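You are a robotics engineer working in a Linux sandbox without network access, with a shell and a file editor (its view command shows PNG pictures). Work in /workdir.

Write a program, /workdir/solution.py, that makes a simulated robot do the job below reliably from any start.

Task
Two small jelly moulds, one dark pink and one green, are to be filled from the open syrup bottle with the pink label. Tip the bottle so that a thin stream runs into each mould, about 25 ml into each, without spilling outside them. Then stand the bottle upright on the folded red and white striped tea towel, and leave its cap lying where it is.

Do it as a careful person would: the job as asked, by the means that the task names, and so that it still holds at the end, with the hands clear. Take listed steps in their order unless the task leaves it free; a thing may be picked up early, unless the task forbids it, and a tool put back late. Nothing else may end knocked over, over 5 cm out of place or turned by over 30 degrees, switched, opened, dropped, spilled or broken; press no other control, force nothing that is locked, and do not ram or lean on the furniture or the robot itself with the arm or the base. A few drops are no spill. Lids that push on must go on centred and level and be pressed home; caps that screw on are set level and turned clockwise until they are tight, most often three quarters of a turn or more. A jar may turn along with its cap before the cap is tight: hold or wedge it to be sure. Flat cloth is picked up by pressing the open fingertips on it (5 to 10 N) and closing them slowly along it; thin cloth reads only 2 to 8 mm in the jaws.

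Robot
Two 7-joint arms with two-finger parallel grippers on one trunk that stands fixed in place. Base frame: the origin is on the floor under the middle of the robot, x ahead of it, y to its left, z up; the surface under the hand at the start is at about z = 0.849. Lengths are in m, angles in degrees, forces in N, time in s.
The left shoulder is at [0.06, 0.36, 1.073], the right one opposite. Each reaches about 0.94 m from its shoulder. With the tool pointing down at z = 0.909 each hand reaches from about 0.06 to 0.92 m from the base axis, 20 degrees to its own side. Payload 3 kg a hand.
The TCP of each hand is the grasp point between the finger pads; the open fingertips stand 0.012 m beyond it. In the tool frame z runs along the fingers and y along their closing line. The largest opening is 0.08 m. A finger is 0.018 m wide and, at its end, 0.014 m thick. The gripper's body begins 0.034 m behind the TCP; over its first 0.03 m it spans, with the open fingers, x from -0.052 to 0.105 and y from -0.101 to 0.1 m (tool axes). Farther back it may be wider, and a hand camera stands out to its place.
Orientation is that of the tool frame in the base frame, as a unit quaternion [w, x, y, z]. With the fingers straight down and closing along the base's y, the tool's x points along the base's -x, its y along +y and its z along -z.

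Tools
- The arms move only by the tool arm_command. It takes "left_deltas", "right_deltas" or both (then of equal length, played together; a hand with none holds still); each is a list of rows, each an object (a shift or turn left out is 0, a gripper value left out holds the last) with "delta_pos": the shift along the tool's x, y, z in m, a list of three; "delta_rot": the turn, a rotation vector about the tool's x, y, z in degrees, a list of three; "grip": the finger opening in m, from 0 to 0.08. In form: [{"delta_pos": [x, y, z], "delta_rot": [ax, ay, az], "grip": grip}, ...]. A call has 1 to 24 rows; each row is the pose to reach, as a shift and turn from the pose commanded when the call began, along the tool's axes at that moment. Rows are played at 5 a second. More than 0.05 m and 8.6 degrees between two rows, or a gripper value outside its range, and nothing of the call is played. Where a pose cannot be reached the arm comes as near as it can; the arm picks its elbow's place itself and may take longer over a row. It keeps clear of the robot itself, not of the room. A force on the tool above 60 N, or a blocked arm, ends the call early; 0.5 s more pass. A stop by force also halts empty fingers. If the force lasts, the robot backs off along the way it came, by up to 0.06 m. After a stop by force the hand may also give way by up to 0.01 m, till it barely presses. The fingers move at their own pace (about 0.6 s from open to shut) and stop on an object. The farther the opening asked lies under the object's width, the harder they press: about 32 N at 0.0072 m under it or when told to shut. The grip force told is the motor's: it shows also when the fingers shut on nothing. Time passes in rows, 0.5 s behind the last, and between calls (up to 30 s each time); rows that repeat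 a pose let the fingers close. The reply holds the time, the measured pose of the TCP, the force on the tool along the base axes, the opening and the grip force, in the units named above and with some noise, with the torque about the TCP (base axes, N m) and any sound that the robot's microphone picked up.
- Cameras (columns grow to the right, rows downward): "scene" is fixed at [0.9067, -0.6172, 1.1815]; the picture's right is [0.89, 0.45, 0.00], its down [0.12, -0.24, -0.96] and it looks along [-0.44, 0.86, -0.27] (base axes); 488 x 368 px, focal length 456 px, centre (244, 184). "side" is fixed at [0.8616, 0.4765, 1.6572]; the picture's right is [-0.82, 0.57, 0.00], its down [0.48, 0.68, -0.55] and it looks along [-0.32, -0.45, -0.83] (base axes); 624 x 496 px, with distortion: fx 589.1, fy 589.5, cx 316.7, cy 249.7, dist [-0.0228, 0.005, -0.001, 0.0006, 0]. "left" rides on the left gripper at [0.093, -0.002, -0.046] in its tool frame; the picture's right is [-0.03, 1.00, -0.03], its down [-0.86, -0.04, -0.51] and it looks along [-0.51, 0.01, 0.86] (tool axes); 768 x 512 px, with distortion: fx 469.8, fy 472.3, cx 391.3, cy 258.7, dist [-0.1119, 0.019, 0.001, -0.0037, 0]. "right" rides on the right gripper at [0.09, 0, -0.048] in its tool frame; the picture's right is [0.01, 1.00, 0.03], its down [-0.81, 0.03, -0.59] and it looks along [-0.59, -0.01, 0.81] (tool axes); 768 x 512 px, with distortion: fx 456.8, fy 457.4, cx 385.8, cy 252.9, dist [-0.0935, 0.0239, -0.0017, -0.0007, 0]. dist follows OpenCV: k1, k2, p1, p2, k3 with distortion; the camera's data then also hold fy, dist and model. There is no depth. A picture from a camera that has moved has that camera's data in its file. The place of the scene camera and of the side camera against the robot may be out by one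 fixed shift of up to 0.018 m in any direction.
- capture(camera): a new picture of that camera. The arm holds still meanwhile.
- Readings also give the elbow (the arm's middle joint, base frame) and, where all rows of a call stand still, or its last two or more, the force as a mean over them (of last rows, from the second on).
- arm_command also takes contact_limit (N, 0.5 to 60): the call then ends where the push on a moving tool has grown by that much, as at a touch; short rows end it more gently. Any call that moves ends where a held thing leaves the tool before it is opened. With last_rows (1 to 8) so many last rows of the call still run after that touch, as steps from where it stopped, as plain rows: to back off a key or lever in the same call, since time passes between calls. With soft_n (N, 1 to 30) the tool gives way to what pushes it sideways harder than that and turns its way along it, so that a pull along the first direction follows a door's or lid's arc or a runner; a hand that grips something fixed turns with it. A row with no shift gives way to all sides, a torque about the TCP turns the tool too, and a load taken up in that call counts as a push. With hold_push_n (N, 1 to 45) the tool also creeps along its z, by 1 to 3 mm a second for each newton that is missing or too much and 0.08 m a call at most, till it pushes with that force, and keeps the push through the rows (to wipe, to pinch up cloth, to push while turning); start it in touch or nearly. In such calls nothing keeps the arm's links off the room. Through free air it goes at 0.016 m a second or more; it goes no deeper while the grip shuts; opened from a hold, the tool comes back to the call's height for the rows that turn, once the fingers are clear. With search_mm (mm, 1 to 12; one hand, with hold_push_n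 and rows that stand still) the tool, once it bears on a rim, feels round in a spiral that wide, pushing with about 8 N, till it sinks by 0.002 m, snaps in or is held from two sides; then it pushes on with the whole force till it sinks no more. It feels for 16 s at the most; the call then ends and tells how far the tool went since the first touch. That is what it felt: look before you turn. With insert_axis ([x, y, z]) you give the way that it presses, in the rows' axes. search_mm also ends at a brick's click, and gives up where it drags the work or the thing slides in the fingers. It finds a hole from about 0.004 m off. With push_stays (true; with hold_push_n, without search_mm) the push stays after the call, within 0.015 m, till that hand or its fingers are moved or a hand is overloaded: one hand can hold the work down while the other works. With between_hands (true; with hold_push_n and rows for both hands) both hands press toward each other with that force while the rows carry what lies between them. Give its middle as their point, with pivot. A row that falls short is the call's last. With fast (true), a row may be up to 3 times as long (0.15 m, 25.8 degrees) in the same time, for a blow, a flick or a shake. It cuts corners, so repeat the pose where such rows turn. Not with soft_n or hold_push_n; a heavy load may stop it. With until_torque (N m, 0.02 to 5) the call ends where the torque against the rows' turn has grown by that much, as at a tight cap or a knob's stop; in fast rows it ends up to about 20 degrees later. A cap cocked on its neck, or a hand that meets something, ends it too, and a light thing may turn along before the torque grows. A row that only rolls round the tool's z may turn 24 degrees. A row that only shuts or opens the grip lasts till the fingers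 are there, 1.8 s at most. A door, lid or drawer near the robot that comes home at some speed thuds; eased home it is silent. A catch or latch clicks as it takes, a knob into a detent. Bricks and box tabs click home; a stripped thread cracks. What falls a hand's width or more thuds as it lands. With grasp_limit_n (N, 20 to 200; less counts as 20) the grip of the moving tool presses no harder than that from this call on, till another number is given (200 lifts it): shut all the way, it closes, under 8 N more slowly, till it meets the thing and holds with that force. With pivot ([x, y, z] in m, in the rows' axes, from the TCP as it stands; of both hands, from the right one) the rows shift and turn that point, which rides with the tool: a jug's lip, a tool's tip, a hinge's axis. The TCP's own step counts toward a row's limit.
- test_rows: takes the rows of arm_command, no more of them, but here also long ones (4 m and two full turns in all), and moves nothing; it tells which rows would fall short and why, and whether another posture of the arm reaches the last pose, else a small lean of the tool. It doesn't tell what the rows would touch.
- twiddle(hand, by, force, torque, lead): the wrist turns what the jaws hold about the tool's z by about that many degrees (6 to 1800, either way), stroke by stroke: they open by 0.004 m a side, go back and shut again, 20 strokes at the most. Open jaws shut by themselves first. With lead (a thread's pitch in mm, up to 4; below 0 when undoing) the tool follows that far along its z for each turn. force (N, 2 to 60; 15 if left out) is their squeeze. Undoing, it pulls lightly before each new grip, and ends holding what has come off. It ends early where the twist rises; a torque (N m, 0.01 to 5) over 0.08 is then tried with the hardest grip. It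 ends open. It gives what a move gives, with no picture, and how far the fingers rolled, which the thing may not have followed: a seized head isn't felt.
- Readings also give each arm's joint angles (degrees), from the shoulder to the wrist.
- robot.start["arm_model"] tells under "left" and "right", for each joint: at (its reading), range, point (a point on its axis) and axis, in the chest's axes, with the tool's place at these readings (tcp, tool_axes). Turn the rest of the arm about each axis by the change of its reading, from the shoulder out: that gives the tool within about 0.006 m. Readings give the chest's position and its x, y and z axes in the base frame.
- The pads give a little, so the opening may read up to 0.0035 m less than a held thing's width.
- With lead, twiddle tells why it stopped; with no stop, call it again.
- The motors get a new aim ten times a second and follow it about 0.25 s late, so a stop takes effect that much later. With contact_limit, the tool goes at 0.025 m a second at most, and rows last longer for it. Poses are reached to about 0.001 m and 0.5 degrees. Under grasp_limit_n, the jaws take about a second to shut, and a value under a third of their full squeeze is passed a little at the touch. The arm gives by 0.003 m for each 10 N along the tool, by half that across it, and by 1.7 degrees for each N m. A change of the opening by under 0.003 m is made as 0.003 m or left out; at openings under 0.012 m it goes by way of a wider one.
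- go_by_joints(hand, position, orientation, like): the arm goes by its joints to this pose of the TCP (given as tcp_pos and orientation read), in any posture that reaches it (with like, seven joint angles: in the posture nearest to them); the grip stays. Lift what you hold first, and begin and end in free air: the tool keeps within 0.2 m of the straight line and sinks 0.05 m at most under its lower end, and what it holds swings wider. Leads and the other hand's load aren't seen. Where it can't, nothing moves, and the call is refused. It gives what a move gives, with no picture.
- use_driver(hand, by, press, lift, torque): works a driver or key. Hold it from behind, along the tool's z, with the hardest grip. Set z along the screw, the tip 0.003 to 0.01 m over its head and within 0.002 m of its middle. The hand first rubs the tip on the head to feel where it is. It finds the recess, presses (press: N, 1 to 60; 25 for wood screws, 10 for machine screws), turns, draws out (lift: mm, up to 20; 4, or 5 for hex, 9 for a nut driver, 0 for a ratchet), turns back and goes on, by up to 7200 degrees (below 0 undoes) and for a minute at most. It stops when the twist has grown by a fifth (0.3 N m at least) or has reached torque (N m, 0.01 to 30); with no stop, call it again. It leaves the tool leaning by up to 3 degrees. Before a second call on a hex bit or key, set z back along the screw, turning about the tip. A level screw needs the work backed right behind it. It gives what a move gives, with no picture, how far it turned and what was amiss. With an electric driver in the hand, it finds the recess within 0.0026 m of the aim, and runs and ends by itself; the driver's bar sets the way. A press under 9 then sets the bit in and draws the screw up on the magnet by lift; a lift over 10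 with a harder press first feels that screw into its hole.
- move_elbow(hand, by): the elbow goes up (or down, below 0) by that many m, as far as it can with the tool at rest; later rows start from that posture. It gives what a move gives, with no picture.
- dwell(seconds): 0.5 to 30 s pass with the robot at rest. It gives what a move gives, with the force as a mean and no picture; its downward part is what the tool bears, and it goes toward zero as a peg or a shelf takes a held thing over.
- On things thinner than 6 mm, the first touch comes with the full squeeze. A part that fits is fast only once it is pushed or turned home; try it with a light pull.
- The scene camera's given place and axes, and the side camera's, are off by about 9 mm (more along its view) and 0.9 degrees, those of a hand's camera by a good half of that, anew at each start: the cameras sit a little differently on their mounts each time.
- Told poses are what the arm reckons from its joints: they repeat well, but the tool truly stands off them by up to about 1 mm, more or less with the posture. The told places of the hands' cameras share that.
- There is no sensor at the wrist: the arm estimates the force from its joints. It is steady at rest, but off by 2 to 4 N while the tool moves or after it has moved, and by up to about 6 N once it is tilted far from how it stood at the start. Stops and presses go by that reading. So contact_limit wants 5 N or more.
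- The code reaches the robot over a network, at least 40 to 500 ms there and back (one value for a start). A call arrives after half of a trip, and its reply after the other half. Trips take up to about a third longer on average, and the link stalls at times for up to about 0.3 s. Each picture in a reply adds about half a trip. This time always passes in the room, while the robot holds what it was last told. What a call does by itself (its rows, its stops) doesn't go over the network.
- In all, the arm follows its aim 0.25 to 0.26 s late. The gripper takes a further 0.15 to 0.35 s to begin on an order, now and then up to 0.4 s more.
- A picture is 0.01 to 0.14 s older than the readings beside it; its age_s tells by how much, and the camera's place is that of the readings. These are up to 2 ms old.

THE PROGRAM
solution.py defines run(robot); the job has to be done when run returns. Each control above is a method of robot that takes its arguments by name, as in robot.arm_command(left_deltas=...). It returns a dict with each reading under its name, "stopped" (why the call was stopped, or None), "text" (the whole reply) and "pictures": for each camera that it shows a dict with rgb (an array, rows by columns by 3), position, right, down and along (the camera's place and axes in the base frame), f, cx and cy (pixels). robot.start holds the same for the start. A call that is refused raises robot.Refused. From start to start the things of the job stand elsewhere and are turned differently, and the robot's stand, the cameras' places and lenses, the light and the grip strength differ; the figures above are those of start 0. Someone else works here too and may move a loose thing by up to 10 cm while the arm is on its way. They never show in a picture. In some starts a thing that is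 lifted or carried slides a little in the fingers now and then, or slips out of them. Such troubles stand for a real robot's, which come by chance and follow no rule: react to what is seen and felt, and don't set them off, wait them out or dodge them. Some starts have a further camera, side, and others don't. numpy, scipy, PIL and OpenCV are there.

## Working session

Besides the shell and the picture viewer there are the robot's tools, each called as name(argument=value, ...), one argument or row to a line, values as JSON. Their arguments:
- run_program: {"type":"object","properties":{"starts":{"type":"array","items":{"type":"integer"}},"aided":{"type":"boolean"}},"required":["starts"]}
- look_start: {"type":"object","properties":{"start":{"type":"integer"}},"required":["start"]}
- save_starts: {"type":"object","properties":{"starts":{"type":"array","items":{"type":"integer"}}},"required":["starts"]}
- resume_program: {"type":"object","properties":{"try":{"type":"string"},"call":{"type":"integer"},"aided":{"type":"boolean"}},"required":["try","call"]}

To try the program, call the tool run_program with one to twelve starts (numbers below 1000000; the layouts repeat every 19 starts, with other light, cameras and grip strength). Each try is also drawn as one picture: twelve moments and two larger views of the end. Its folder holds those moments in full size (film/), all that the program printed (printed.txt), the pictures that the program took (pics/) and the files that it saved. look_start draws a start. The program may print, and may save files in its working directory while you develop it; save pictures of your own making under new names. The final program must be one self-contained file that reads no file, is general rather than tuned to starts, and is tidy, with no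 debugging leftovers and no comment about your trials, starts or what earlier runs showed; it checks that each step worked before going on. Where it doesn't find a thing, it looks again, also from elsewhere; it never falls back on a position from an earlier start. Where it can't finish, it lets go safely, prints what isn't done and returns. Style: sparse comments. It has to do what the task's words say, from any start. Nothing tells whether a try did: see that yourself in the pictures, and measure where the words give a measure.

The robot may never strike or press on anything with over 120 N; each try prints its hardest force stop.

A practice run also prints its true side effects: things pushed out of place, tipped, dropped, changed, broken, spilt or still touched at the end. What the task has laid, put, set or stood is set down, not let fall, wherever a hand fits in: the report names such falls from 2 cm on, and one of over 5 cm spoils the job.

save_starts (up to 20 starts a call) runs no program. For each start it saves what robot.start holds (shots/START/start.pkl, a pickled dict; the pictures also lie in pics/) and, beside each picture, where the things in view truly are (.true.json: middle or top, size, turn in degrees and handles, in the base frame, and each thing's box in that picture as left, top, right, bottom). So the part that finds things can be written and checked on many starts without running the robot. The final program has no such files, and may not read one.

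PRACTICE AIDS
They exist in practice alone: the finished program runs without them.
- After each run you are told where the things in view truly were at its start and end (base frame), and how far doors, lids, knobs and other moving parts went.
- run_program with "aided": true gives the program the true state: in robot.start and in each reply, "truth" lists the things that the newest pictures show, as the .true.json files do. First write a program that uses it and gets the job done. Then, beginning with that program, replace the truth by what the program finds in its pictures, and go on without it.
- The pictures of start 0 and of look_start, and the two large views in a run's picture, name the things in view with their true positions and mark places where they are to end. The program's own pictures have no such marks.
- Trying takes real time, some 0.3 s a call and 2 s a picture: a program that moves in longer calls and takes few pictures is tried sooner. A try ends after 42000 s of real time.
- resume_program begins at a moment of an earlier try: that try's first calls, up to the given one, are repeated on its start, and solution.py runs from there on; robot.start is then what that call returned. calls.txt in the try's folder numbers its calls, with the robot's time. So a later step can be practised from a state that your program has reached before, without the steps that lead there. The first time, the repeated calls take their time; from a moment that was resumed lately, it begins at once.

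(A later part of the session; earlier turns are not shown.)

```bash
cd /workdir && ls && cat p1_base.py
```

```text
cam.py
crop.py
dev.py
e1.py
e2.py
e3.py
e4.py
kin.py
mont.py
p1_base.py
p2_vision.py
pics
runs
shots
solution.py
start0
summ.py
t1.py
t10.py
t2.py
t3.py
t4.py
t5.py
t6.py
t7.py
t8.py
t9.py
v
vl.py
x5.npy
"""Pours 25 ml of syrup into each of two jelly moulds, then stands the bottle on the towel."""
from collections import namedtuple
from itertools import permutations, product

import cv2
import numpy as np
from scipy.ndimage import gaussian_filter1d
from scipy.optimize import least_squares
from scipy.spatial.transform import Rotation

HANDS = ("left", "right")
MOULDS = ("pink", "green")
UP = np.array([0.0, 0.0, 1.0])

# Nominal shapes as (radius, height) circles; the true scale is measured at run time.
Part = namedtuple("Part", "circles height colour")
RIM_Z, RIM_R, INNER_R, FLOOR_R, DEPTH = 0.0266, 0.0298, 0.029, 0.017, 0.0253
BOTTLE_H, BODY_R, NECK_R = 0.188, 0.0284, 0.013
CUP = ((RIM_R, 0.0), (0.0177, -RIM_Z))
PARTS = {
    "pink": Part(CUP, RIM_Z, (1.0, -1.0, 0.0)),
    "green": Part(CUP, RIM_Z, (-0.6, 1.0, -0.4)),
    "collar": Part(((0.0159, -0.00065), (0.0159, 0.00065)), 0.1715, (1.0, -0.5, 0.0)),
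    "label": Part(((BODY_R, -0.038), (BODY_R, 0.038)), 0.0765, (1.0, -0.95, 0.0)),
}
BODY = ((BODY_R, 0.0), (BODY_R, 0.118), (NECK_R, 0.158))
NECK = ((NECK_R, 0.155), (NECK_R, BOTTLE_H))
COLLAR = ((0.016, 0.170), (0.016, 0.173))
TOWEL_R, TOWEL_H = 0.08, 0.016


class GiveUp(Exception):
    pass


def unit(v):
    v = np.asarray(v, float)
    return v / np.maximum(np.linalg.norm(v, axis=-1, keepdims=True), 1e-12)


def heading(degrees):
    a = np.radians(degrees)
    return np.array([np.cos(a), np.sin(a), 0.0])


def bearing(v):
    return np.degrees(np.arctan2(v[1], v[0]))


def flat_distance(a, b):
    return np.linalg.norm(np.asarray(a)[..., :2] - np.asarray(b)[..., :2], axis=-1)


def rotation(rotvec):
    return Rotation.from_rotvec(rotvec).as_matrix()


def rotvec_of(matrix):
    return Rotation.from_matrix(matrix).as_rotvec()


def pose(position, axes):
    matrix = np.eye(4)
    matrix[:3, :3], matrix[:3, 3] = axes, position
    return matrix


def shifted(matrix, by):
    return pose(matrix[:3, 3] + by, matrix[:3, :3])


def apply(matrix, points):
    return np.asarray(points) @ matrix[:3, :3].T + matrix[:3, 3]


def tool_axes(azimuth, pitch=0.0):
    """Fingers along azimuth with the camera on top, then pitched down."""
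    c, s = np.cos(np.radians(pitch)), np.sin(np.radians(pitch))
    x, z = UP * c + heading(azimuth) * s, heading(azimuth) * c - UP * s
    return np.column_stack([x, np.cross(z, x), z])


def between(a, b, fractions):
    fractions = np.asarray(fractions)[:, None]
    poses = np.tile(np.eye(4), (len(fractions), 1, 1))
    poses[:, :3, :3] = rotation(fractions * rotvec_of(b[:3, :3] @ a[:3, :3].T)) @ a[:3, :3]
    poses[:, :3, 3] = a[:3, 3] + fractions * (b[:3, 3] - a[:3, 3])
    return poses


def across(axis):
    first = unit(np.cross(axis, np.eye(3)[np.abs(axis).argmin()]))
    return first, np.cross(axis, first)


def revolve(circles, axis=UP, count=48):
    angles = np.linspace(0, 2 * np.pi, count, endpoint=False)[:, None]
    first, second = across(axis)
    spokes = np.cos(angles) * first + np.sin(angles) * second
    return np.vstack([radius * spokes + height * axis for radius, height in circles])
```

```bash
cd /workdir && cat p2_vision.py
```

```text
class View:
    """A hand camera's picture, its lens, and the pixels that the hand itself hides."""

    def __init__(self, picture, hand, fix):
        self.hand = hand
        rgb = np.asarray(picture["rgb"], np.float32)
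        sparse = rgb[::6, ::6].reshape(-1, 3) + 6
        self.rgb = rgb / np.median(sparse / sparse[:, 1:2], axis=0)
        self.smooth = cv2.GaussianBlur(self.rgb, (0, 0), 1.2)
        self.hidden = np.zeros(rgb.shape[:2], np.uint8)
        self.focal = np.array([picture["f"], picture.get("fy", picture["f"])], float)
        self.centre = np.array([picture["cx"], picture["cy"]], float)
        self.dist = np.array(picture.get("dist", np.zeros(5)), float)
        self.told_position = np.array(picture["position"], float)
        self.told_axes = Rotation.from_matrix([picture[k] for k in ("right", "down", "along")]).as_matrix()
        self.correct(fix)

    def correct(self, fix):
        self.position = self.told_position + fix[:3] @ self.told_axes
        self.axes = rotation(fix[3:]) @ self.told_axes

    def pixels(self, points):
        local = (np.asarray(points) - self.position) @ self.axes.T
        depth = np.maximum(local[..., 2], 1e-3)
        x, y = local[..., 0] / depth, local[..., 1] / depth
        k1, k2, p1, p2, k3 = self.dist
        r2 = np.minimum(x * x + y * y, 2.5)
        gain = 1 + r2 * (k1 + r2 * (k2 + r2 * k3))
        a, b = np.clip(x, -2, 2), np.clip(y, -2, 2)
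        u = x * gain + 2 * p1 * a * b + p2 * (r2 + 2 * a * a)
        v = y * gain + 2 * p2 * a * b + p1 * (r2 + 2 * b * b)
        return np.clip(np.stack([u, v], -1) * self.focal + self.centre, -2e4, 2e4)

    def rays(self, pixels):
        plain = (np.reshape(pixels, (-1, 1, 2)) - self.centre) / self.focal
        plain = cv2.undistortPoints(plain, np.eye(3), self.dist)[:, 0]
        return unit(np.column_stack([plain, np.ones(len(plain))]) @ self.axes)

    def hide(self, points, margin):
        """Masks the convex solid spanned by points, grown by margin."""
        grown = (np.asarray(points)[:, None] + margin * np.vstack([np.eye(3), -np.eye(3)])).reshape(-1, 3)
        cv2.fillConvexPoly(self.hidden, cv2.convexHull(np.int32(self.pixels(grown))), 1)

    def shows(self, pixels, border=3):
        height, width = self.hidden.shape
        u, v = np.int32(pixels[..., 0] + 0.5), np.int32(pixels[..., 1] + 0.5)
        inside = (u >= border) & (v >= border) & (u < width - border) & (v < height - border)
        return inside & (self.hidden[np.clip(v, 0, height - 1), np.clip(u, 0, width - 1)] == 0)

    def chroma(self):
        """Logarithms of red over green and of blue over green."""
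        logs = np.log(self.smooth + 6)
        return logs[..., 0] - logs[..., 1], logs[..., 2] - logs[..., 1]

    def plane(self, z, step, reach):
        """A grid on the level plane z that covers the picture, out to reach."""
        height, width = self.hidden.shape
        rays = self.rays(list(product(np.linspace(0, width, 7), np.linspace(0, height, 5))))
        spots = rays[:, :2] * (self.position[2] - z) / np.maximum(-rays[:, 2:], 0.02)
        spots *= np.minimum(1, reach / np.maximum(np.linalg.norm(spots, axis=1, keepdims=True), 1e-6))
        low, high = self.position[:2] + spots.min(0) - 0.03, self.position[:2] + spots.max(0) + 0.03
        x, y = np.meshgrid(np.arange(low[0], high[0], step), np.arange(low[1], high[1], step))
        return np.stack([x, y, np.full_like(x, z)], -1)


def sample(image, pixels):
    return cv2.remap(image, np.float32(pixels), None, cv2.INTER_LINEAR, borderMode=cv2.BORDER_REPLICATE)


def disc(radius):
    return cv2.getStructuringElement(cv2.MORPH_ELLIPSE, (2 * round(radius) + 1,) * 2)


def silhouette(view, points, count=96):
    """Points spread along the outline of a convex solid, their pixels and outward normals."""
    pixels = view.pixels(points)
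    hull = cv2.convexHull(np.float32(pixels), returnPoints=False)[:, 0]
    hull = np.append(hull, hull[0])
    length = np.append(0, np.cumsum(np.linalg.norm(np.diff(pixels[hull], axis=0), axis=1) + 1e-9))
    at = np.interp(np.linspace(0, length[-1], count, endpoint=False), length, np.arange(len(hull)))
    a, b, part = hull[at.astype(int)], hull[at.astype(int) + 1], (at % 1)[:, None]
    outline = points[a] * (1 - part) + points[b] * part
    spots = view.pixels(outline)
    normals = unit((pixels[b] - pixels[a])[:, ::-1] * [1, -1])
    return outline, spots, normals * np.sign(((spots - spots.mean(0)) * normals).sum(1))[:, None]


def find_edges(view, spots, normals, colour, reach):
    """Along each normal: where the colour drops most, and by how much."""
    offsets = np.arange(-reach - 3, reach + 3.01, 0.5)
    lines = spots[:, None] + normals[:, None] * offsets[:, None]
    along = normals[:, None, ::-1] * [1, -1]
    rgb = np.mean([sample(view.rgb, lines + k * along) for k in (-1.5, 0, 1.5)], axis=0)
    outside = rgb[:, -3:].mean(1) + 3
    profile = rgb / np.clip(np.median(outside / outside[:, 1:2], axis=0), 0.85, 1.15) @ colour
    if reach > 3:
        profile = np.minimum(profile, np.percentile(profile[:, :len(offsets) // 2].max(1), 40))
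    drop = -gaussian_filter1d(profile, 1.6 if reach <= 3 else 2.6, axis=1, order=1)
    best = (drop[:, 6:-6] * np.exp(-0.3 * (offsets[6:-6] / reach) ** 2)).argmax(1) + 6
    before, peak, after = (drop[np.arange(len(best)), best + k] for k in (-1, 0, 1))
    fine = np.clip(0.5 * (after - before) / np.maximum(2 * peak - before - after, 1e-6), -0.5, 0.5)
    return offsets[best] + 0.5 * fine, 6 * peak


Fit = namedtuple("Fit", "centre axis quality share information")


def fit_part(view, name, centre, scale, slack, axis=UP, may_lean=False):
    """Moves a part's outline onto the picture's edges; None if too little of it is in view."""
    part, centre = PARTS[name], np.array(centre, float)
    per_metre = view.focal[0] / np.linalg.norm(centre - view.position)
    tolerance = max(0.8, 0.0003 * per_metre)
    damping = (2 * tolerance * per_metre / (30 * view.focal[0])) ** 2
    reach, passes = slack * per_metre, []
    while reach > 3.5 * tolerance:
        passes.append(reach)
        reach *= 0.55
    for reach in passes + [3 * tolerance] * 3:
        if (centre - view.position) @ view.axes[2] < 0.025:
            return None
        points, spots, normals = silhouette(view, centre + scale * revolve(part.circles, axis))
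        shown = view.shows(spots, 5)
        if shown.mean() < 0.15:
            return None
        points, spots, normals = points[shown], spots[shown], normals[shown]
        offsets, contrast = find_edges(view, spots, normals, part.colour, reach)
        hinges = np.array(across(axis)) * 0.05
        moves = list(np.eye(3) * 1e-3) + [np.cross(h, points - centre) for h in hinges if may_lean]
        jacobian = np.column_stack([((view.pixels(points + 0.1 * m) - spots) * normals).sum(1) * 10 for m in moves])
        trust = np.clip(contrast / max(np.percentile(contrast, 60), 4), 0, 1) ** 2
        step = np.zeros(len(moves))
        for width in np.geomspace(reach, max(reach / 5, 0.7 * tolerance), 6):
            weights = trust / (1 + ((offsets - jacobian @ step) / width) ** 2) ** 2
            normal = (jacobian.T * weights) @ jacobian
            step = np.linalg.solve(normal + damping * np.eye(len(moves)), (jacobian.T * weights) @ offsets)
        centre = centre + step[:3] * 1e-3
        if may_lean:
            axis = rotation(step[3:] @ hinges) @ axis
    good = (np.abs(offsets - jacobian @ step) < tolerance) & (contrast > 4)
    return Fit(centre, axis, good.mean(), shown.mean(), normal[:3, :3] * 1e5 / tolerance ** 2)


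def mould_guesses(view, name, scale):
    """Rim centres suggested by patches of the mould's colour, ranged by their size."""
    red, blue = view.chroma()
    if name == "pink":
        excess = view.smooth[..., 0] - view.smooth[..., 1]
        mask = (red > 0.28) & (blue > -0.1 * red) & (excess > np.maximum(10, 0.3 * cv2.dilate(excess, disc(7))))
    else:
        mask = (red < -0.17) & (blue < -0.04) & (red + blue < -0.3)
    mask = cv2.morphologyEx(np.uint8(mask), cv2.MORPH_OPEN, disc(1))
    guesses = []
    for contour in cv2.findContours(mask, cv2.RETR_EXTERNAL, cv2.CHAIN_APPROX_SIMPLE)[0]:
        hull = cv2.convexHull(contour)
        if cv2.contourArea(contour) < max(200, 0.45 * cv2.contourArea(hull)):
            continue
        rays = view.rays(hull)
        a, b = np.unravel_index((rays @ rays.T).argmin(), (len(rays),) * 2)
        sides = cv2.minAreaRect(hull)[1]
        if min(sides) > 0.4 * max(sides):
            distance = 2 * RIM_R * scale / np.linalg.norm(rays[a] - rays[b])
            guesses.append(view.position + unit(rays[a] + rays[b]) * distance)
    return guesses


def collar_guesses(view, z, scale):
    """Centres of the most ring-like bright marks at the collar's height."""
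    if view.position[2] < z + 0.06:
        return []
    step = 0.0012
    grid = view.plane(z, step, 2 * (view.position[2] - z))
    pixels = view.pixels(grid)
    light = cv2.GaussianBlur(np.log(sample(view.rgb[..., 0], pixels) + 10), (0, 0), 0.6)
    padded = np.pad(light, 20, mode="edge")
    score = np.zeros_like(light)
    for angle in range(0, 360, 15):
        shifts = (20 + np.int32(np.round(heading(angle)[:2] * r * scale / step)) for r in (0.0095, 0.0143, 0.019))
        inner, ring, outer = (padded[v:v + len(light), u:u + light.shape[1]] for u, v in shifts)
        score += np.clip(ring - np.maximum(inner, outer), -0.05, 0.15) / 24
    score[~view.shows(pixels)] = 0
    peaks = (score > 0.035) & (score >= cv2.dilate(score, disc(8)))
    return list(grid[peaks][np.argsort(-score[peaks])[:3]])


def find_towel(view, z, scale, expected=None):
    """Middle of the red and white striped patch and the share of it in view, or None."""
    step = 0.003
    grid = view.plane(z, step, min(0.9, 3.5 * (view.position[2] - z)))
    pixels = view.pixels(grid)
    shown = view.shows(pixels)
    logs = np.log(sample(view.rgb, pixels) + 6)
    redness = logs[..., 0] - logs[..., 1]
    red = (redness > 0.42) & (logs[..., 2] - logs[..., 1] > -0.35 * redness) & shown
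    patch = cv2.morphologyEx(np.uint8(red), cv2.MORPH_CLOSE, disc(5)) > 0
    white = patch & ~red & shown & (logs[..., 1] > cv2.erode(logs[..., 1], disc(4)) + 0.55)
    patch &= cv2.dilate(np.uint8(white), disc(9)) > 0
    kernel = np.float32(disc(TOWEL_R * scale / step))

    def share(mask):
        return cv2.filter2D(np.float32(mask), -1, kernel / kernel.sum(), borderType=cv2.BORDER_CONSTANT)

    cloth, bare = share(patch & shown), share(~patch & shown)
    score = np.where((share(white) > 0.12 * cloth) & (share(red) > 0.35 * cloth) & (cloth > 0.3), cloth - bare, -1.0)
    if expected is not None:
        score -= 0.8 * np.minimum(flat_distance(grid, expected), 0.05)
    best = np.unravel_index(score.argmax(), score.shape)
    if score[best] < 0.22 or bare[best] > 0.3 * cloth[best]:
        return None
    return grid[score > score[best] - 0.01].mean(0), cloth[best] + bare[best]


def syrup_volume(view, rim, scale):
    """Millilitres in a mould, from where its inner wall turns dark red; None if out of sight."""
    heights = np.arange(-0.004, DEPTH - 0.0012, 0.0002)
    radii = FLOOR_R + (INNER_R - FLOOR_R) * np.maximum(heights, 0) / DEPTH + np.minimum(heights, 0)
    wall = revolve(list(zip(radii, np.maximum(heights, 0) - DEPTH)), count=90).reshape(len(heights), 90, 3)
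    wall = rim + scale * wall[::-1].transpose(1, 0, 2)
    heights = heights[::-1]
    pixels = view.pixels(wall)
    at_rim = wall + (view.position - wall) * ((rim[2] - wall[..., 2]) / (view.position[2] - wall[..., 2]))[..., None]
    shown = view.shows(pixels) & (flat_distance(at_rim, rim) < INNER_R * scale - 0.2 * (rim[2] - wall[..., 2]))
    depths = np.cumprod(shown, axis=1).sum(1)
    if (depths > 25).sum() < 5:
        return None
    rgb = gaussian_filter1d(sample(view.rgb, pixels), 1.2, axis=1) + 6
    levels, lowest = [], []
    for colours, depth in zip(rgb[depths > 25], depths[depths > 25]):
        green, redness = colours[:depth, 1], np.log(colours[:depth, 0] / colours[:depth, 1])
        above = np.maximum(np.arange(depth) - 14, 0)
        wet = (green < 0.62 * green[above]) & (redness > redness[above] + 0.25)
        level = -1.0
        if wet.any():
            first = wet.argmax()
            span = slice(above[first], first + 9)
            half = 0.5 * (green[above[first]] + green[span].min())
            level = heights[span][(green[span] < half).argmax()] + 0.0001
        levels.append(level)
        lowest.append(heights[depth - 1])
    levels, lowest = np.array(levels), np.array(lowest)
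    agree = np.abs(levels[:, None] - levels) < 0.0012
    support = np.where(levels > -1, agree.sum(1), 0)
    best = support.argmax()
    if support[best] < max(3, 0.25 * (lowest < levels[best] - 0.001).sum()):
        return 0.0
    height = max(np.median(levels[agree[best]]), 0.001)
    radius = FLOOR_R + (INNER_R - FLOOR_R) * height / DEPTH
    return 1e6 * scale ** 3 * np.pi * height / 3 * (FLOOR_R ** 2 + FLOOR_R * radius + radius ** 2)


def find_held(view, expected, scale):
    """Pose of the bottle in the fingers, from its collar; None if the collar isn't made out."""
    height, best = PARTS["collar"].height * scale, None
    tries = sorted(product((0, -5, 5, -10, 10, -16, -22, -29), (0, -5, 5, -10, 10, -16, 16)), key=np.linalg.norm)
    for slide, swing in tries:
        axis = expected[:3, :3] @ unit([1, 0, swing / 60])
        centre = apply(expected, [height + slide * 1e-3, 0, swing * 1e-3])
        fit = fit_part(view, "collar", centre, scale, 0.003, axis, may_lean=True)
        if fit and fit.share > 0.4 and (best is None or fit.quality > best.quality):
            best = fit
            if fit.quality > 0.65:
                break
    if best is None or best.quality < 0.45:
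        return None
    side = unit(np.cross(expected[:3, 2], best.axis))
    return pose(best.centre - height * best.axis, np.column_stack([best.axis, side, np.cross(best.axis, side)]))
```

```bash
cd /workdir && cat kin.py && cat dev.py && cat summ.py mont.py vl.py
```

```text
import numpy as np, cv2, time, pickle
from scipy.spatial.transform import Rotation as Rot
UP=np.array([0.,0.,1.])
def unit(v):
    v=np.asarray(v,float); return v/np.linalg.norm(v,axis=-1,keepdims=True)
def turn(axis,deg): return Rot.from_rotvec(unit(axis)*np.radians(deg)).as_matrix()
def heading(deg): return np.array([np.cos(np.radians(deg)),np.sin(np.radians(deg)),0.])
def skew(a): return np.array([[0,-a[2],a[1]],[a[2],0,-a[0]],[-a[1],a[0],0]])
def side_frame(az,pitch):
    d=heading(az); p=np.radians(pitch)
    z=d*np.cos(p)-UP*np.sin(p); x=UP*np.cos(p)+d*np.sin(p)
    return np.column_stack([x,np.cross(z,x),z])
class Chain:
    def __init__(s,start,hand):
        m=start['arm_model'][hand]; C=np.array(start['chest axes']).T; o=np.array(start['chest position'])
        s.at=np.radians(m['at']); s.lo,s.hi=np.radians(m['range']).T
        s.pt=np.array(m['point'])@C.T+o; s.ax=unit(np.array(m['axis'])@C.T)
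        s.tcp=C@m['tcp']+o; s.R=Rot.from_matrix(C@np.array(m['tool_axes']).T).as_matrix()
        s.K=[skew(a) for a in s.ax]
    def frames(s,q):
        n=len(q); R=np.tile(np.eye(3),(n,1,1)); t=np.zeros((n,3)); Rs=[];ts=[]
        for j in range(7):
            a=(q[:,j]-s.at[j])[:,None,None]
            Q=np.eye(3)+np.sin(a)*s.K[j]+(1-np.cos(a))*(s.K[j]@s.K[j])
            p=R@s.pt[j]+t; R=R@Q; t=p-R@s.pt[j]; Rs.append(R); ts.append(t)
        return np.stack(Rs,1),np.stack(ts,1)
    def fk(s,q):
        Rs,ts=s.frames(q); p=Rs[:,6]@s.tcp+ts[:,6]; R=Rs[:,6]@s.R
        P=np.einsum('njab,jb->nja',Rs,s.pt)+ts; A=np.einsum('njab,jb->nja',Rs,s.ax)
        J=np.concatenate([np.cross(A,p[:,None]-P),A*0.3],2).transpose(0,2,1)
        return p,R,J,P
    def ik(s,p,R,q,it=60,margin=0.05):
        q=q.copy()
        for i in range(it):
            p0,R0,J,P=s.fk(q)
            e=np.concatenate([p-p0,0.3*Rot.from_matrix(R@R0.transpose(0,2,1)).as_rotvec()],1)
            n=np.linalg.norm(e,axis=1)
            if n.max()<2e-4: break
            lam=(1e-4+0.05*n**2)[:,None,None]
            dq=(J.transpose(0,2,1)@np.linalg.solve(J@J.transpose(0,2,1)+lam*np.eye(6),e[:,:,None]))[:,:,0]
            dq*=np.minimum(1,0.5/(np.abs(dq).max(1,keepdims=True)+1e-9))
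            q=np.clip(q+dq,s.lo+margin,s.hi-margin)
        return q,n
    def body(s):
        P,A=s.pt,s.ax; x,y,z=s.R.T
        upper=unit(P[2]-P[0]); fore=A[4]*np.sign(A[4]@(P[4]-P[3])); o7=P[6]-0.107*z
        B=[(1,P[0]+k*0.06*A[1],0.07) for k in (-1,1)]
        B+=[(2,P[0]+d*upper,0.068) for d in (0.11,0.19,0.27)]
        B+=[(3,P[3]+k*0.055*A[3],0.064) for k in (-1,1)]
        B+=[(4,P[4]-d*fore,0.066) for d in (0.29,0.22)]
        B+=[(4,P[4]-d*fore+e*A[5],r) for d,e,r in ((0.16,0.06,0.048),(0.08,0.09,0.04),(0,0.075,0.06))]
        B+=[(5,P[4],0.058),(5,o7-0.025*z,0.058),(5,o7+0.02*z,0.055),(6,o7+0.07*z,0.052)]
        T=[((0,b,c),0.032) for b in (-0.075,-0.04,0,0.04,0.075) for c in (-0.062,-0.095)]
        T+=[((-0.035,0,-0.055),0.022),((0.102,0,-0.06),0.028),((0.06,0,-0.085),0.018)]
        T+=[((0,b,c),0.014) for b in (-0.048,0.048) for c in (-0.02,0.002)]
        B+=[(6,s.tcp+s.R@c,r) for c,r in T]
        s.link=np.array([b[0] for b in B]); s.ball=np.array([b[1] for b in B]); s.rad=np.array([b[2] for b in B])
    def balls(s,q):
        Rs,ts=s.frames(q)
        return np.einsum('nkab,kb->nka',Rs[:,s.link],s.ball)+ts[:,s.link]
    def track(s,poses,q,floor):
        margin=np.full(len(q),9.);clear=np.full(len(q),9.);err=np.zeros(len(q));Q=[]
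        for p,R in poses:
            q,e=s.ik(p,R,q,it=6,margin=0); Q.append(q)
            err=np.maximum(err,e); margin=np.minimum(margin,np.minimum(q-s.lo,s.hi-q).min(1))
            clear=np.minimum(clear,(s.balls(q)[:,:,2]-s.rad).min(1)-floor)
        return np.array(Q),np.degrees(margin),clear,err
    def best(s,poses,floor,n=80,near=None):
        rng=np.random.default_rng(0); q=rng.uniform(s.lo,s.hi,(n,7)); q[:,:3]*=0.5
        q,e=s.ik(*poses[0],q); q=q[e<1e-3]
        if not len(q): return None
        Q,m,c,e=s.track(poses,q,floor)
        sc=np.minimum(m,25)/25+np.minimum(c,0.02)/0.02*2-100*(e>1e-3)-0.1*np.abs(Q[0][:,2])-0.05*np.abs(np.diff(Q,axis=0)).sum((0,2))
        if near is not None: sc-=0.2*np.linalg.norm(Q[0]-near,axis=1)
        i=sc.argmax(); return Q[:,i],m[i],c[i],e[i]

LOG=[]
class Arm:
    def __init__(s,robot,hand):
        s.robot,s.hand=robot,hand; s.r=robot.start; s.sync()
    def pose(s):
        return np.array(s.r[s.hand+'_tcp_pos']),Rot.from_quat(s.r[s.hand+'_orientation'],scalar_first=True).as_matrix()
    def sync(s): s.p,s.R=s.pose()
    def q(s): return np.radians(s.r[s.hand+'_joint angles'])
    def show(s,tag):
        r=s.r;h=s.hand
        p,R=s.pose()
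        print(tag,r['clock'],r['stopped'],np.round(p,4),'err',np.round((p-s.p)*1000,1),np.round(np.degrees(Rot.from_matrix(R@s.R.T).as_rotvec()),2),'F',r[h+'_force'],r[h+'_wrist_torque'],r[h+'_opening'],r[h+'_grip_force'],r[h+'_joint angles'])
    def play(s,poses,grip=None,**kw):
        for i in range(0,len(poses),24):
            rows=[]
            for p,R in poses[i:i+24]:
                row=dict(delta_pos=(s.R.T@(p-s.p)).tolist(),delta_rot=np.degrees(Rot.from_matrix(s.R.T@R).as_rotvec()).tolist())
                if grip is not None: row['grip']=grip
                rows.append(row)
            s.r=s.robot.arm_command(**{s.hand+'_deltas':rows},**kw)
            s.p,s.R=p,R
            if s.r['stopped']:
                print('STOP',s.r['stopped']); s.sync(); break
        return s.r
    def line(s,p,R=None,step=0.03,ang=6,**kw):
        p=np.asarray(p,float); R=s.R if R is None else R
        rv=Rot.from_matrix(R@s.R.T).as_rotvec()
        n=int(max(np.linalg.norm(p-s.p)/step,np.degrees(np.linalg.norm(rv))/ang))+1
        return s.play([(s.p+(p-s.p)*k/n,Rot.from_rotvec(rv*k/n).as_matrix()@s.R) for k in range(1,n+1)],**kw)
def snap(robot,cam,tag):
    r=robot.capture(camera=cam); LOG.append((tag,cam,dict(r))); return r
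def dump():
    pickle.dump(LOG,open('log.pkl','wb'))
def cam_mount(start,h):
    c=start['pictures'][h]; R=Rot.from_quat(start[h+'_orientation'],scalar_first=True).as_matrix()
    return R.T@(c['position']-start[h+'_tcp_pos']),R.T@c['along']
def view_pose(mount,target,R,dist):
    return np.asarray(target)-R@(mount[1]*dist+mount[0])
def joints(A,ch,q):
    p,R,_,_=ch.fk(q[None])
    A.r=A.robot.go_by_joints(hand=A.hand,position=p[0].tolist(),orientation=Rot.from_matrix(R[0]).as_quat(scalar_first=True).tolist(),like=np.degrees(q).tolist())
    A.p,A.R=p[0],R[0]; print('want',np.round(np.degrees(q),1)); A.show('joints')
import json,glob,pickle,sys,os
import numpy as np
def truth(s):
    T={}
    for f in glob.glob(f'shots/{s}/pics/*.true.json'):
        cam=f.split('_')[-1].split('.')[0]
        for t in json.load(open(f))['things']:
            T.setdefault(t['name'],dict(t,cams=[]))['cams'].append(cam)
    return T
if __name__=='__main__':
  for s in map(int,sys.argv[1:]):
    d=pickle.load(open(f'shots/{s}/start.pkl','rb'))
    print('---',s,list(d['pictures']),'L',d['left_tcp_pos'],d['left_orientation'],'R',d['right_tcp_pos'],d['right_orientation'],'chest',d['chest position'], 'scene',d['pictures']['scene']['position'], d['pictures']['scene']['rgb'].shape,d['pictures']['left']['rgb'].shape)
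    for n,t in truth(s).items():
        print('  ',n,t['centre'],t.get('size'),t.get('yaw'),t.get('foot_top_z',t.get('top_z')),t['cams'])
import sys,cv2,numpy as np
def mont(ims,cols,w,out,labels=None):
    T=[]
    h=int(w*ims[0].shape[0]/ims[0].shape[1])
    for i,im in enumerate(ims):
        t=cv2.resize(im,(w,h),interpolation=cv2.INTER_AREA if w<im.shape[1] else cv2.INTER_CUBIC)
        if labels: cv2.putText(t,str(labels[i]),(5,18),0,0.55,(0,255,255),1)
        T.append(t)
    while len(T)%cols: T.append(np.zeros_like(T[0]))
    cv2.imwrite(out,np.vstack([np.hstack(T[i:i+cols]) for i in range(0,len(T),cols)]))
if __name__=='__main__':
    out,cols,w=sys.argv[1],int(sys.argv[2]),int(sys.argv[3])
    fs=sys.argv[4:]
    mont([cv2.imread(f) for f in fs],cols,w,out,[f.replace('pics/','')[-28:] for f in fs])
import pickle,sys,numpy as np
from mont import mont
L=pickle.load(open(sys.argv[1]+'/log.pkl','rb'))
def sel(cam,box,out,cols,w,idx=None,g=0.7):
    S=[(t,r['pictures'][cam]['rgb'][box[1]:box[3],box[0]:box[2],::-1]) for t,c,r in L if c==cam]
    if idx: S=[S[i] for i in idx]
    mont([np.uint8(255*(s[1]/255)**g) for s in S],cols,w,out,[s[0] for s in S])
exec(sys.argv[2])
```

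```bash
cd /workdir && cat t8.py && cat t10.py && cat e3.py e4.py && python3 summ.py 0 7 13 | cut -c1-220
```

```text
exec(open('p1_base.py').read()+open('p2_vision.py').read())
import pickle,time
from summ import truth
np.set_printoptions(precision=1,suppress=True,linewidth=200)
S={};t0=time.time()
for s in range(60):
    d=pickle.load(open(f'shots/{s}/start.pkl','rb')); T=truth(s); z0,z1=T['table rose syrup bottle']['foot_top_z']; sc=(z1-z0)/0.188
    for c in HANDS:
        v=View(d['pictures'][c],c,np.zeros(6)); tool=pose(d[c+'_tcp_pos'],Rotation.from_quat(d[c+'_orientation'],scalar_first=True).as_matrix())
        for k in (-1,1): v.hide(apply(tool,[(x,k*y,z) for x in (-.011,.011) for y,z in ((0.038,0.012),(0.054,0.012),(0.038,-0.04),(0.068,-0.04))]),0.004)
        for n,tn in (('pink','pink jelly mould'),('green','green jelly mould'),('collar','table rose syrup bottle'),('label','table rose syrup bottle')):
            tr=np.r_[T[tn]['centre'][:2],z0+PARTS[n].height*sc]; vis=v.shows(v.pixels(tr+revolve(PARTS[n].circles))).mean()
            G=mould_guesses(v,n,1) if n in MOULDS else collar_guesses(v,tr[2]+0.008,1) if n=='collar' else [tr]
            hit=False
            for g in G:
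                if abs(g[2]-tr[2])>0.12: continue
                f=fit_part(v,n,g,sc,0.012 if n=='label' else 0.008 if n in MOULDS else 0.003)
                if f is None: continue
                if np.linalg.norm(f.centre-tr)<0.05:
                    hit=f.quality>0.5; 
                    if f.share>0.9: S.setdefault(n,[]).append([f.quality,100*(np.linalg.norm(f.centre-v.position)/np.linalg.norm(tr-v.position)-1)])
                    if hit: break
                elif f.quality>0.4: print('FALSE',s,c,n,round(f.quality,2),round(f.share,2),(f.centre-tr)*100)
            if not hit and vis>0.95 and n!='label': print('miss',s,c,n,len(G),round(np.linalg.norm(tr-v.position),2))
        tr=np.array(T['folded tea towel']['centre']); vis=v.shows(v.pixels(tr+revolve([(0.06,0)]))).mean()
        r=find_towel(v,z0+0.016,sc)
        if r is None:
            if vis>0.6: print('miss towel',s,c,vis)
        else:
            e=flat_distance(r[0],tr); S.setdefault('towel',[]).append([r[1],e*1000])
            if e>0.022: print('towel off',s,c,round(r[1],2),round(e,3))
np.set_printoptions(precision=2)
for n,v in S.items(): print(n,len(v)); print(np.percentile(v,[0,5,25,50,75,95,100],axis=0).T)
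print(time.time()-t0)
exec(open('p1_base.py').read()+open('p2_vision.py').read())
import pickle,time
np.set_printoptions(precision=1,suppress=True,linewidth=200)
x=np.load('x5.npy'); d=pickle.load(open('shots/5/start.pkl','rb')); v0=View(d['pictures']['left'],'left',np.zeros(6))
tool0=pose(d['left_tcp_pos'],Rotation.from_quat(d['left_orientation'],scalar_first=True).as_matrix()); mount=np.linalg.inv(pose(v0.position,v0.axes.T))@tool0
for run in ('003_start5','004_start5'):
  for t,c,r in pickle.load(open(f'runs/{run}/log.pkl','rb')):
    if run[2]=='3' and t in (79,81,83,84,86,87,88,89): continue
    t0=time.time(); v=View(r['pictures'][c],c,x[:6]*(c=='left')); o=''
    if c=='left':
        tool=pose(v.told_position,v.told_axes.T)@mount
        b=find_held(v,tool@pose([-0.105,0,0.001],np.eye(3)),1.); h=np.linalg.inv(tool)@b
        o=(apply(h,[0.1715,0,0])*1000,np.degrees(h[1:3,0]))
        for part in (BODY,COLLAR,NECK): v.hide(b[:3,3]+revolve(part,b[:3,0]),0.001)
    f=fit_part(v,'pink',[0.6548,0.0848,0.8946],1,0.004 if c=='left' else 0.01)
    print(t,c,(f.centre-[0.6548,0.0848,0.8946])*1000,round(f.quality,2),round(f.share,2),'V',np.round(syrup_volume(v,f.centre,1) or -1,1),*o,round(time.time()-t0,2),end=' | ' if c=='right' else '\n')
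print(r['taken'])
def run(robot):
    L=Arm(robot,'left')
    m=np.array([0.655,0.084,0.896]);H=0.188;GH=0.105
    try:
        az=-70;beta=-35
        R=side_frame(az,0); dr=heading(az+beta); lip=R.T@(UP*(H-GH)+dr*0.012+heading(az)*0.001)
        def pose(t):
            Rt=turn(np.cross(UP,dr),t)@R
            h=max(H*np.cos(np.radians(t))+0.016*np.sin(np.radians(t))-0.015,0.025)
            return m+UP*h-dr*0.005-Rt@lip,Rt
        last=92
        for t in [92,94,96,98]:
            L.play([pose(x) for x in np.linspace(last,t,3)[1:]]); last=t
            f=[]
            for i in range(12):
                L.r=robot.dwell(seconds=0.7); f.append((L.r['clock'],L.r['left_mean force'][2]))
                if i in (0,3,11): snap(robot,'right',f'{t} {i}');snap(robot,'left',f'{t} {i}')
            print(t,f)
        L.play([pose(t) for t in range(95,39,-5)])
        snap(robot,'right','end');snap(robot,'left','end')
    finally: dump()
def run(robot):
    st=robot.start
    T={t['name']:t for t in st['truth']}
    L=Arm(robot,'left');Rr=Arm(robot,'right'); cl=Chain(st,'left');cl.body(); cr=Chain(st,'right');cr.body()
    b=np.array(T['table rose syrup bottle']['centre']); z0,z1=T['table rose syrup bottle']['foot_top_z']
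    m=np.array(T['pink jelly mould']['centre']); g=np.array(T['green jelly mould']['centre'])
    fr=lambda az,p: side_frame(az+180,180-p)
    try:
        t0=time.time()
        Q,*a=cr.best([(np.array([0.33,-0.52,1.32]),fr(-30,90))],z0,near=Rr.q()); joints(Rr,cr,Q[0])
        L.line(L.p+UP*0.08)
        mt=cam_mount(st,'left')
        for tgt,az,p,d in [(b+UP*0.05,70,70,0.19),(b+UP*0.09,40,105,0.16),(m,-25,118,0.13),(m,-25,95,0.14),(m,-25,62,0.17),(m,50,100,0.14),(g,-40,112,0.13),(g,-40,65,0.17)]:
            R=fr(az,p); P=view_pose(mt,tgt,R,d); hi=P.copy(); hi[2]=max(1.2 if tgt[1]>0.2 else 1.13,P[2])
            Q,*a=cl.best([(hi,R),((hi+P)/2,R),(P,R)],z0,near=L.q()) or (0,0,0,1); print(a)
            if a[1]<0.01 or a[2]>1e-3: continue
            joints(L,cl,Q[0]); L.line(P,R); L.play([(P,R)]); snap(robot,'left',f'{az} {p}'); L.line(hi,R,step=0.045)
        print(time.time()-t0)
    finally: dump()
--- 0 ['scene', 'right', 'left', 'side'] L [0.4829, 0.3981, 1.1985] [0.0, 0.0, 1.0, 0.0] R [0.539, -0.1317, 1.1263] [0.0, -0.001, 1.0, 0.0] chest [0.0001, 0.0001, 1.0731] scene [ 0.9067 -0.6172  1.1815] (368, 488, 3) (51
   table rose syrup bottle [0.65, 0.25, 0.941] [0.055, 0.055, 0.184] -55.0 [0.849, 1.034] ['side', 'scene', 'right', 'left']
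   pink jelly mould [0.747, 0.237, 0.863] [0.059, 0.051, 0.027] 60.0 [0.849, 0.876] ['side', 'scene', 'right', 'left']
   green jelly mould [0.563, 0.198, 0.863] [0.059, 0.051, 0.027] 0.0 [0.849, 0.876] ['side', 'scene', 'right', 'left']
   folded tea towel [0.725, -0.144, 0.857] None None 0.865 ['side', 'scene', 'right', 'left']
   lid [0.705, 0.321, 0.857] [0.031, 0.031, 0.016] -153.0 [0.849, 0.865] ['side', 'scene', 'right', 'left']
--- 7 ['scene', 'right', 'left', 'side'] L [0.3648, 0.6489, 1.1775] [0.0, 0.0, 1.0, 0.0] R [0.5487, -0.2308, 1.1887] [0.0, 0.0, 1.0, 0.0] chest [-0.0, 0.0, 1.0729] scene [ 0.1563 -0.6441  1.3139] (368, 488, 3) (512, 768,
   table rose syrup bottle [0.828, 0.276, 0.98] [0.057, 0.057, 0.192] 90.0 [0.884, 1.076] ['side', 'scene', 'right', 'left']
   pink jelly mould [0.743, 0.055, 0.898] [0.061, 0.053, 0.028] -61.0 [0.884, 0.912] ['side', 'scene', 'right', 'left']
   green jelly mould [0.574, -0.088, 0.898] [0.061, 0.053, 0.028] -63.0 [0.884, 0.912] ['side', 'scene', 'right', 'left']
   folded tea towel [0.848, -0.216, 0.892] None None 0.901 ['side', 'scene', 'right', 'left']
   fried pasty [0.355, 0.963, 0.9] [0.082, 0.039, 0.022] -151.0 [0.888, 0.911] ['side', 'side', 'scene', 'scene', 'right', 'right', 'left', 'left']
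--- 13 ['scene', 'right', 'left', 'side'] L [0.4966, 0.3137, 1.1819] [0.0, 0.0, 1.0, 0.0] R [0.5802, -0.1549, 1.1788] [0.0, 0.0, 1.0, 0.0] chest [0.0, -0.0, 1.0731] scene [ 0.7105 -0.7054  1.4138] (368, 488, 3) (512, 768
   table rose syrup bottle [0.775, 0.391, 0.979] [0.057, 0.057, 0.191] 59.0 [0.884, 1.075] ['side', 'scene', 'right', 'left']
   pink jelly mould [0.832, 0.132, 0.897] [0.061, 0.053, 0.028] -88.0 [0.884, 0.911] ['side', 'scene', 'right', 'left']
   green jelly mould [0.675, -0.181, 0.897] [0.061, 0.053, 0.028] 126.0 [0.884, 0.911] ['side', 'scene', 'right', 'left']
   folded tea towel [0.939, -0.058, 0.892] None None 0.9 ['side', 'scene', 'right', 'left']
```

View /workdir/start0/pics/000_side.png

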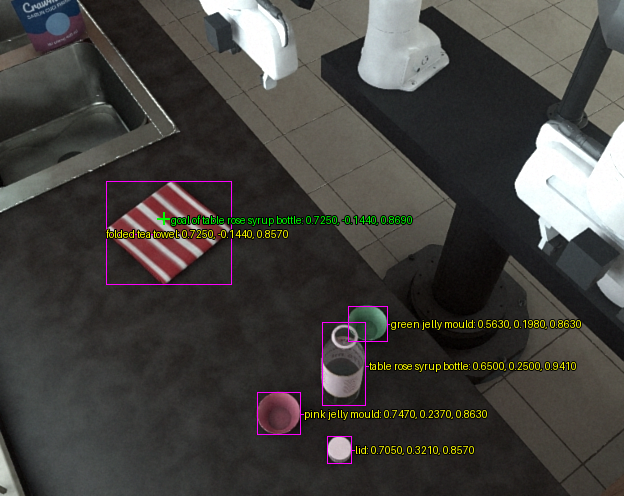

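View /workdir/start0/pics/000_right.png

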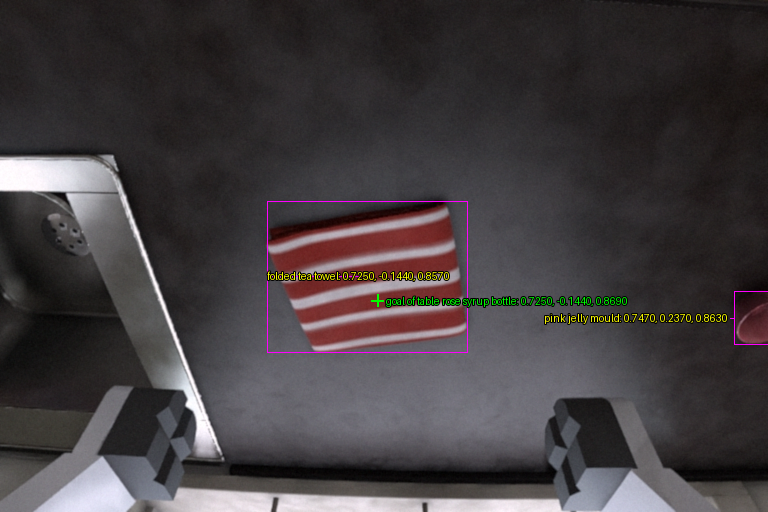

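```bash
cd /workdir && python3 mont.py v/side_all.png 5 400 $(for i in $(seq 0 18); do echo shots/$i/pics/000_side.png; done) && python3 mont.py v/scene_all.png 5 400 $(for i in $(seq 0 18); do echo shots/$i/pics/000_scene.png; done)
```

```text
(no output)
```

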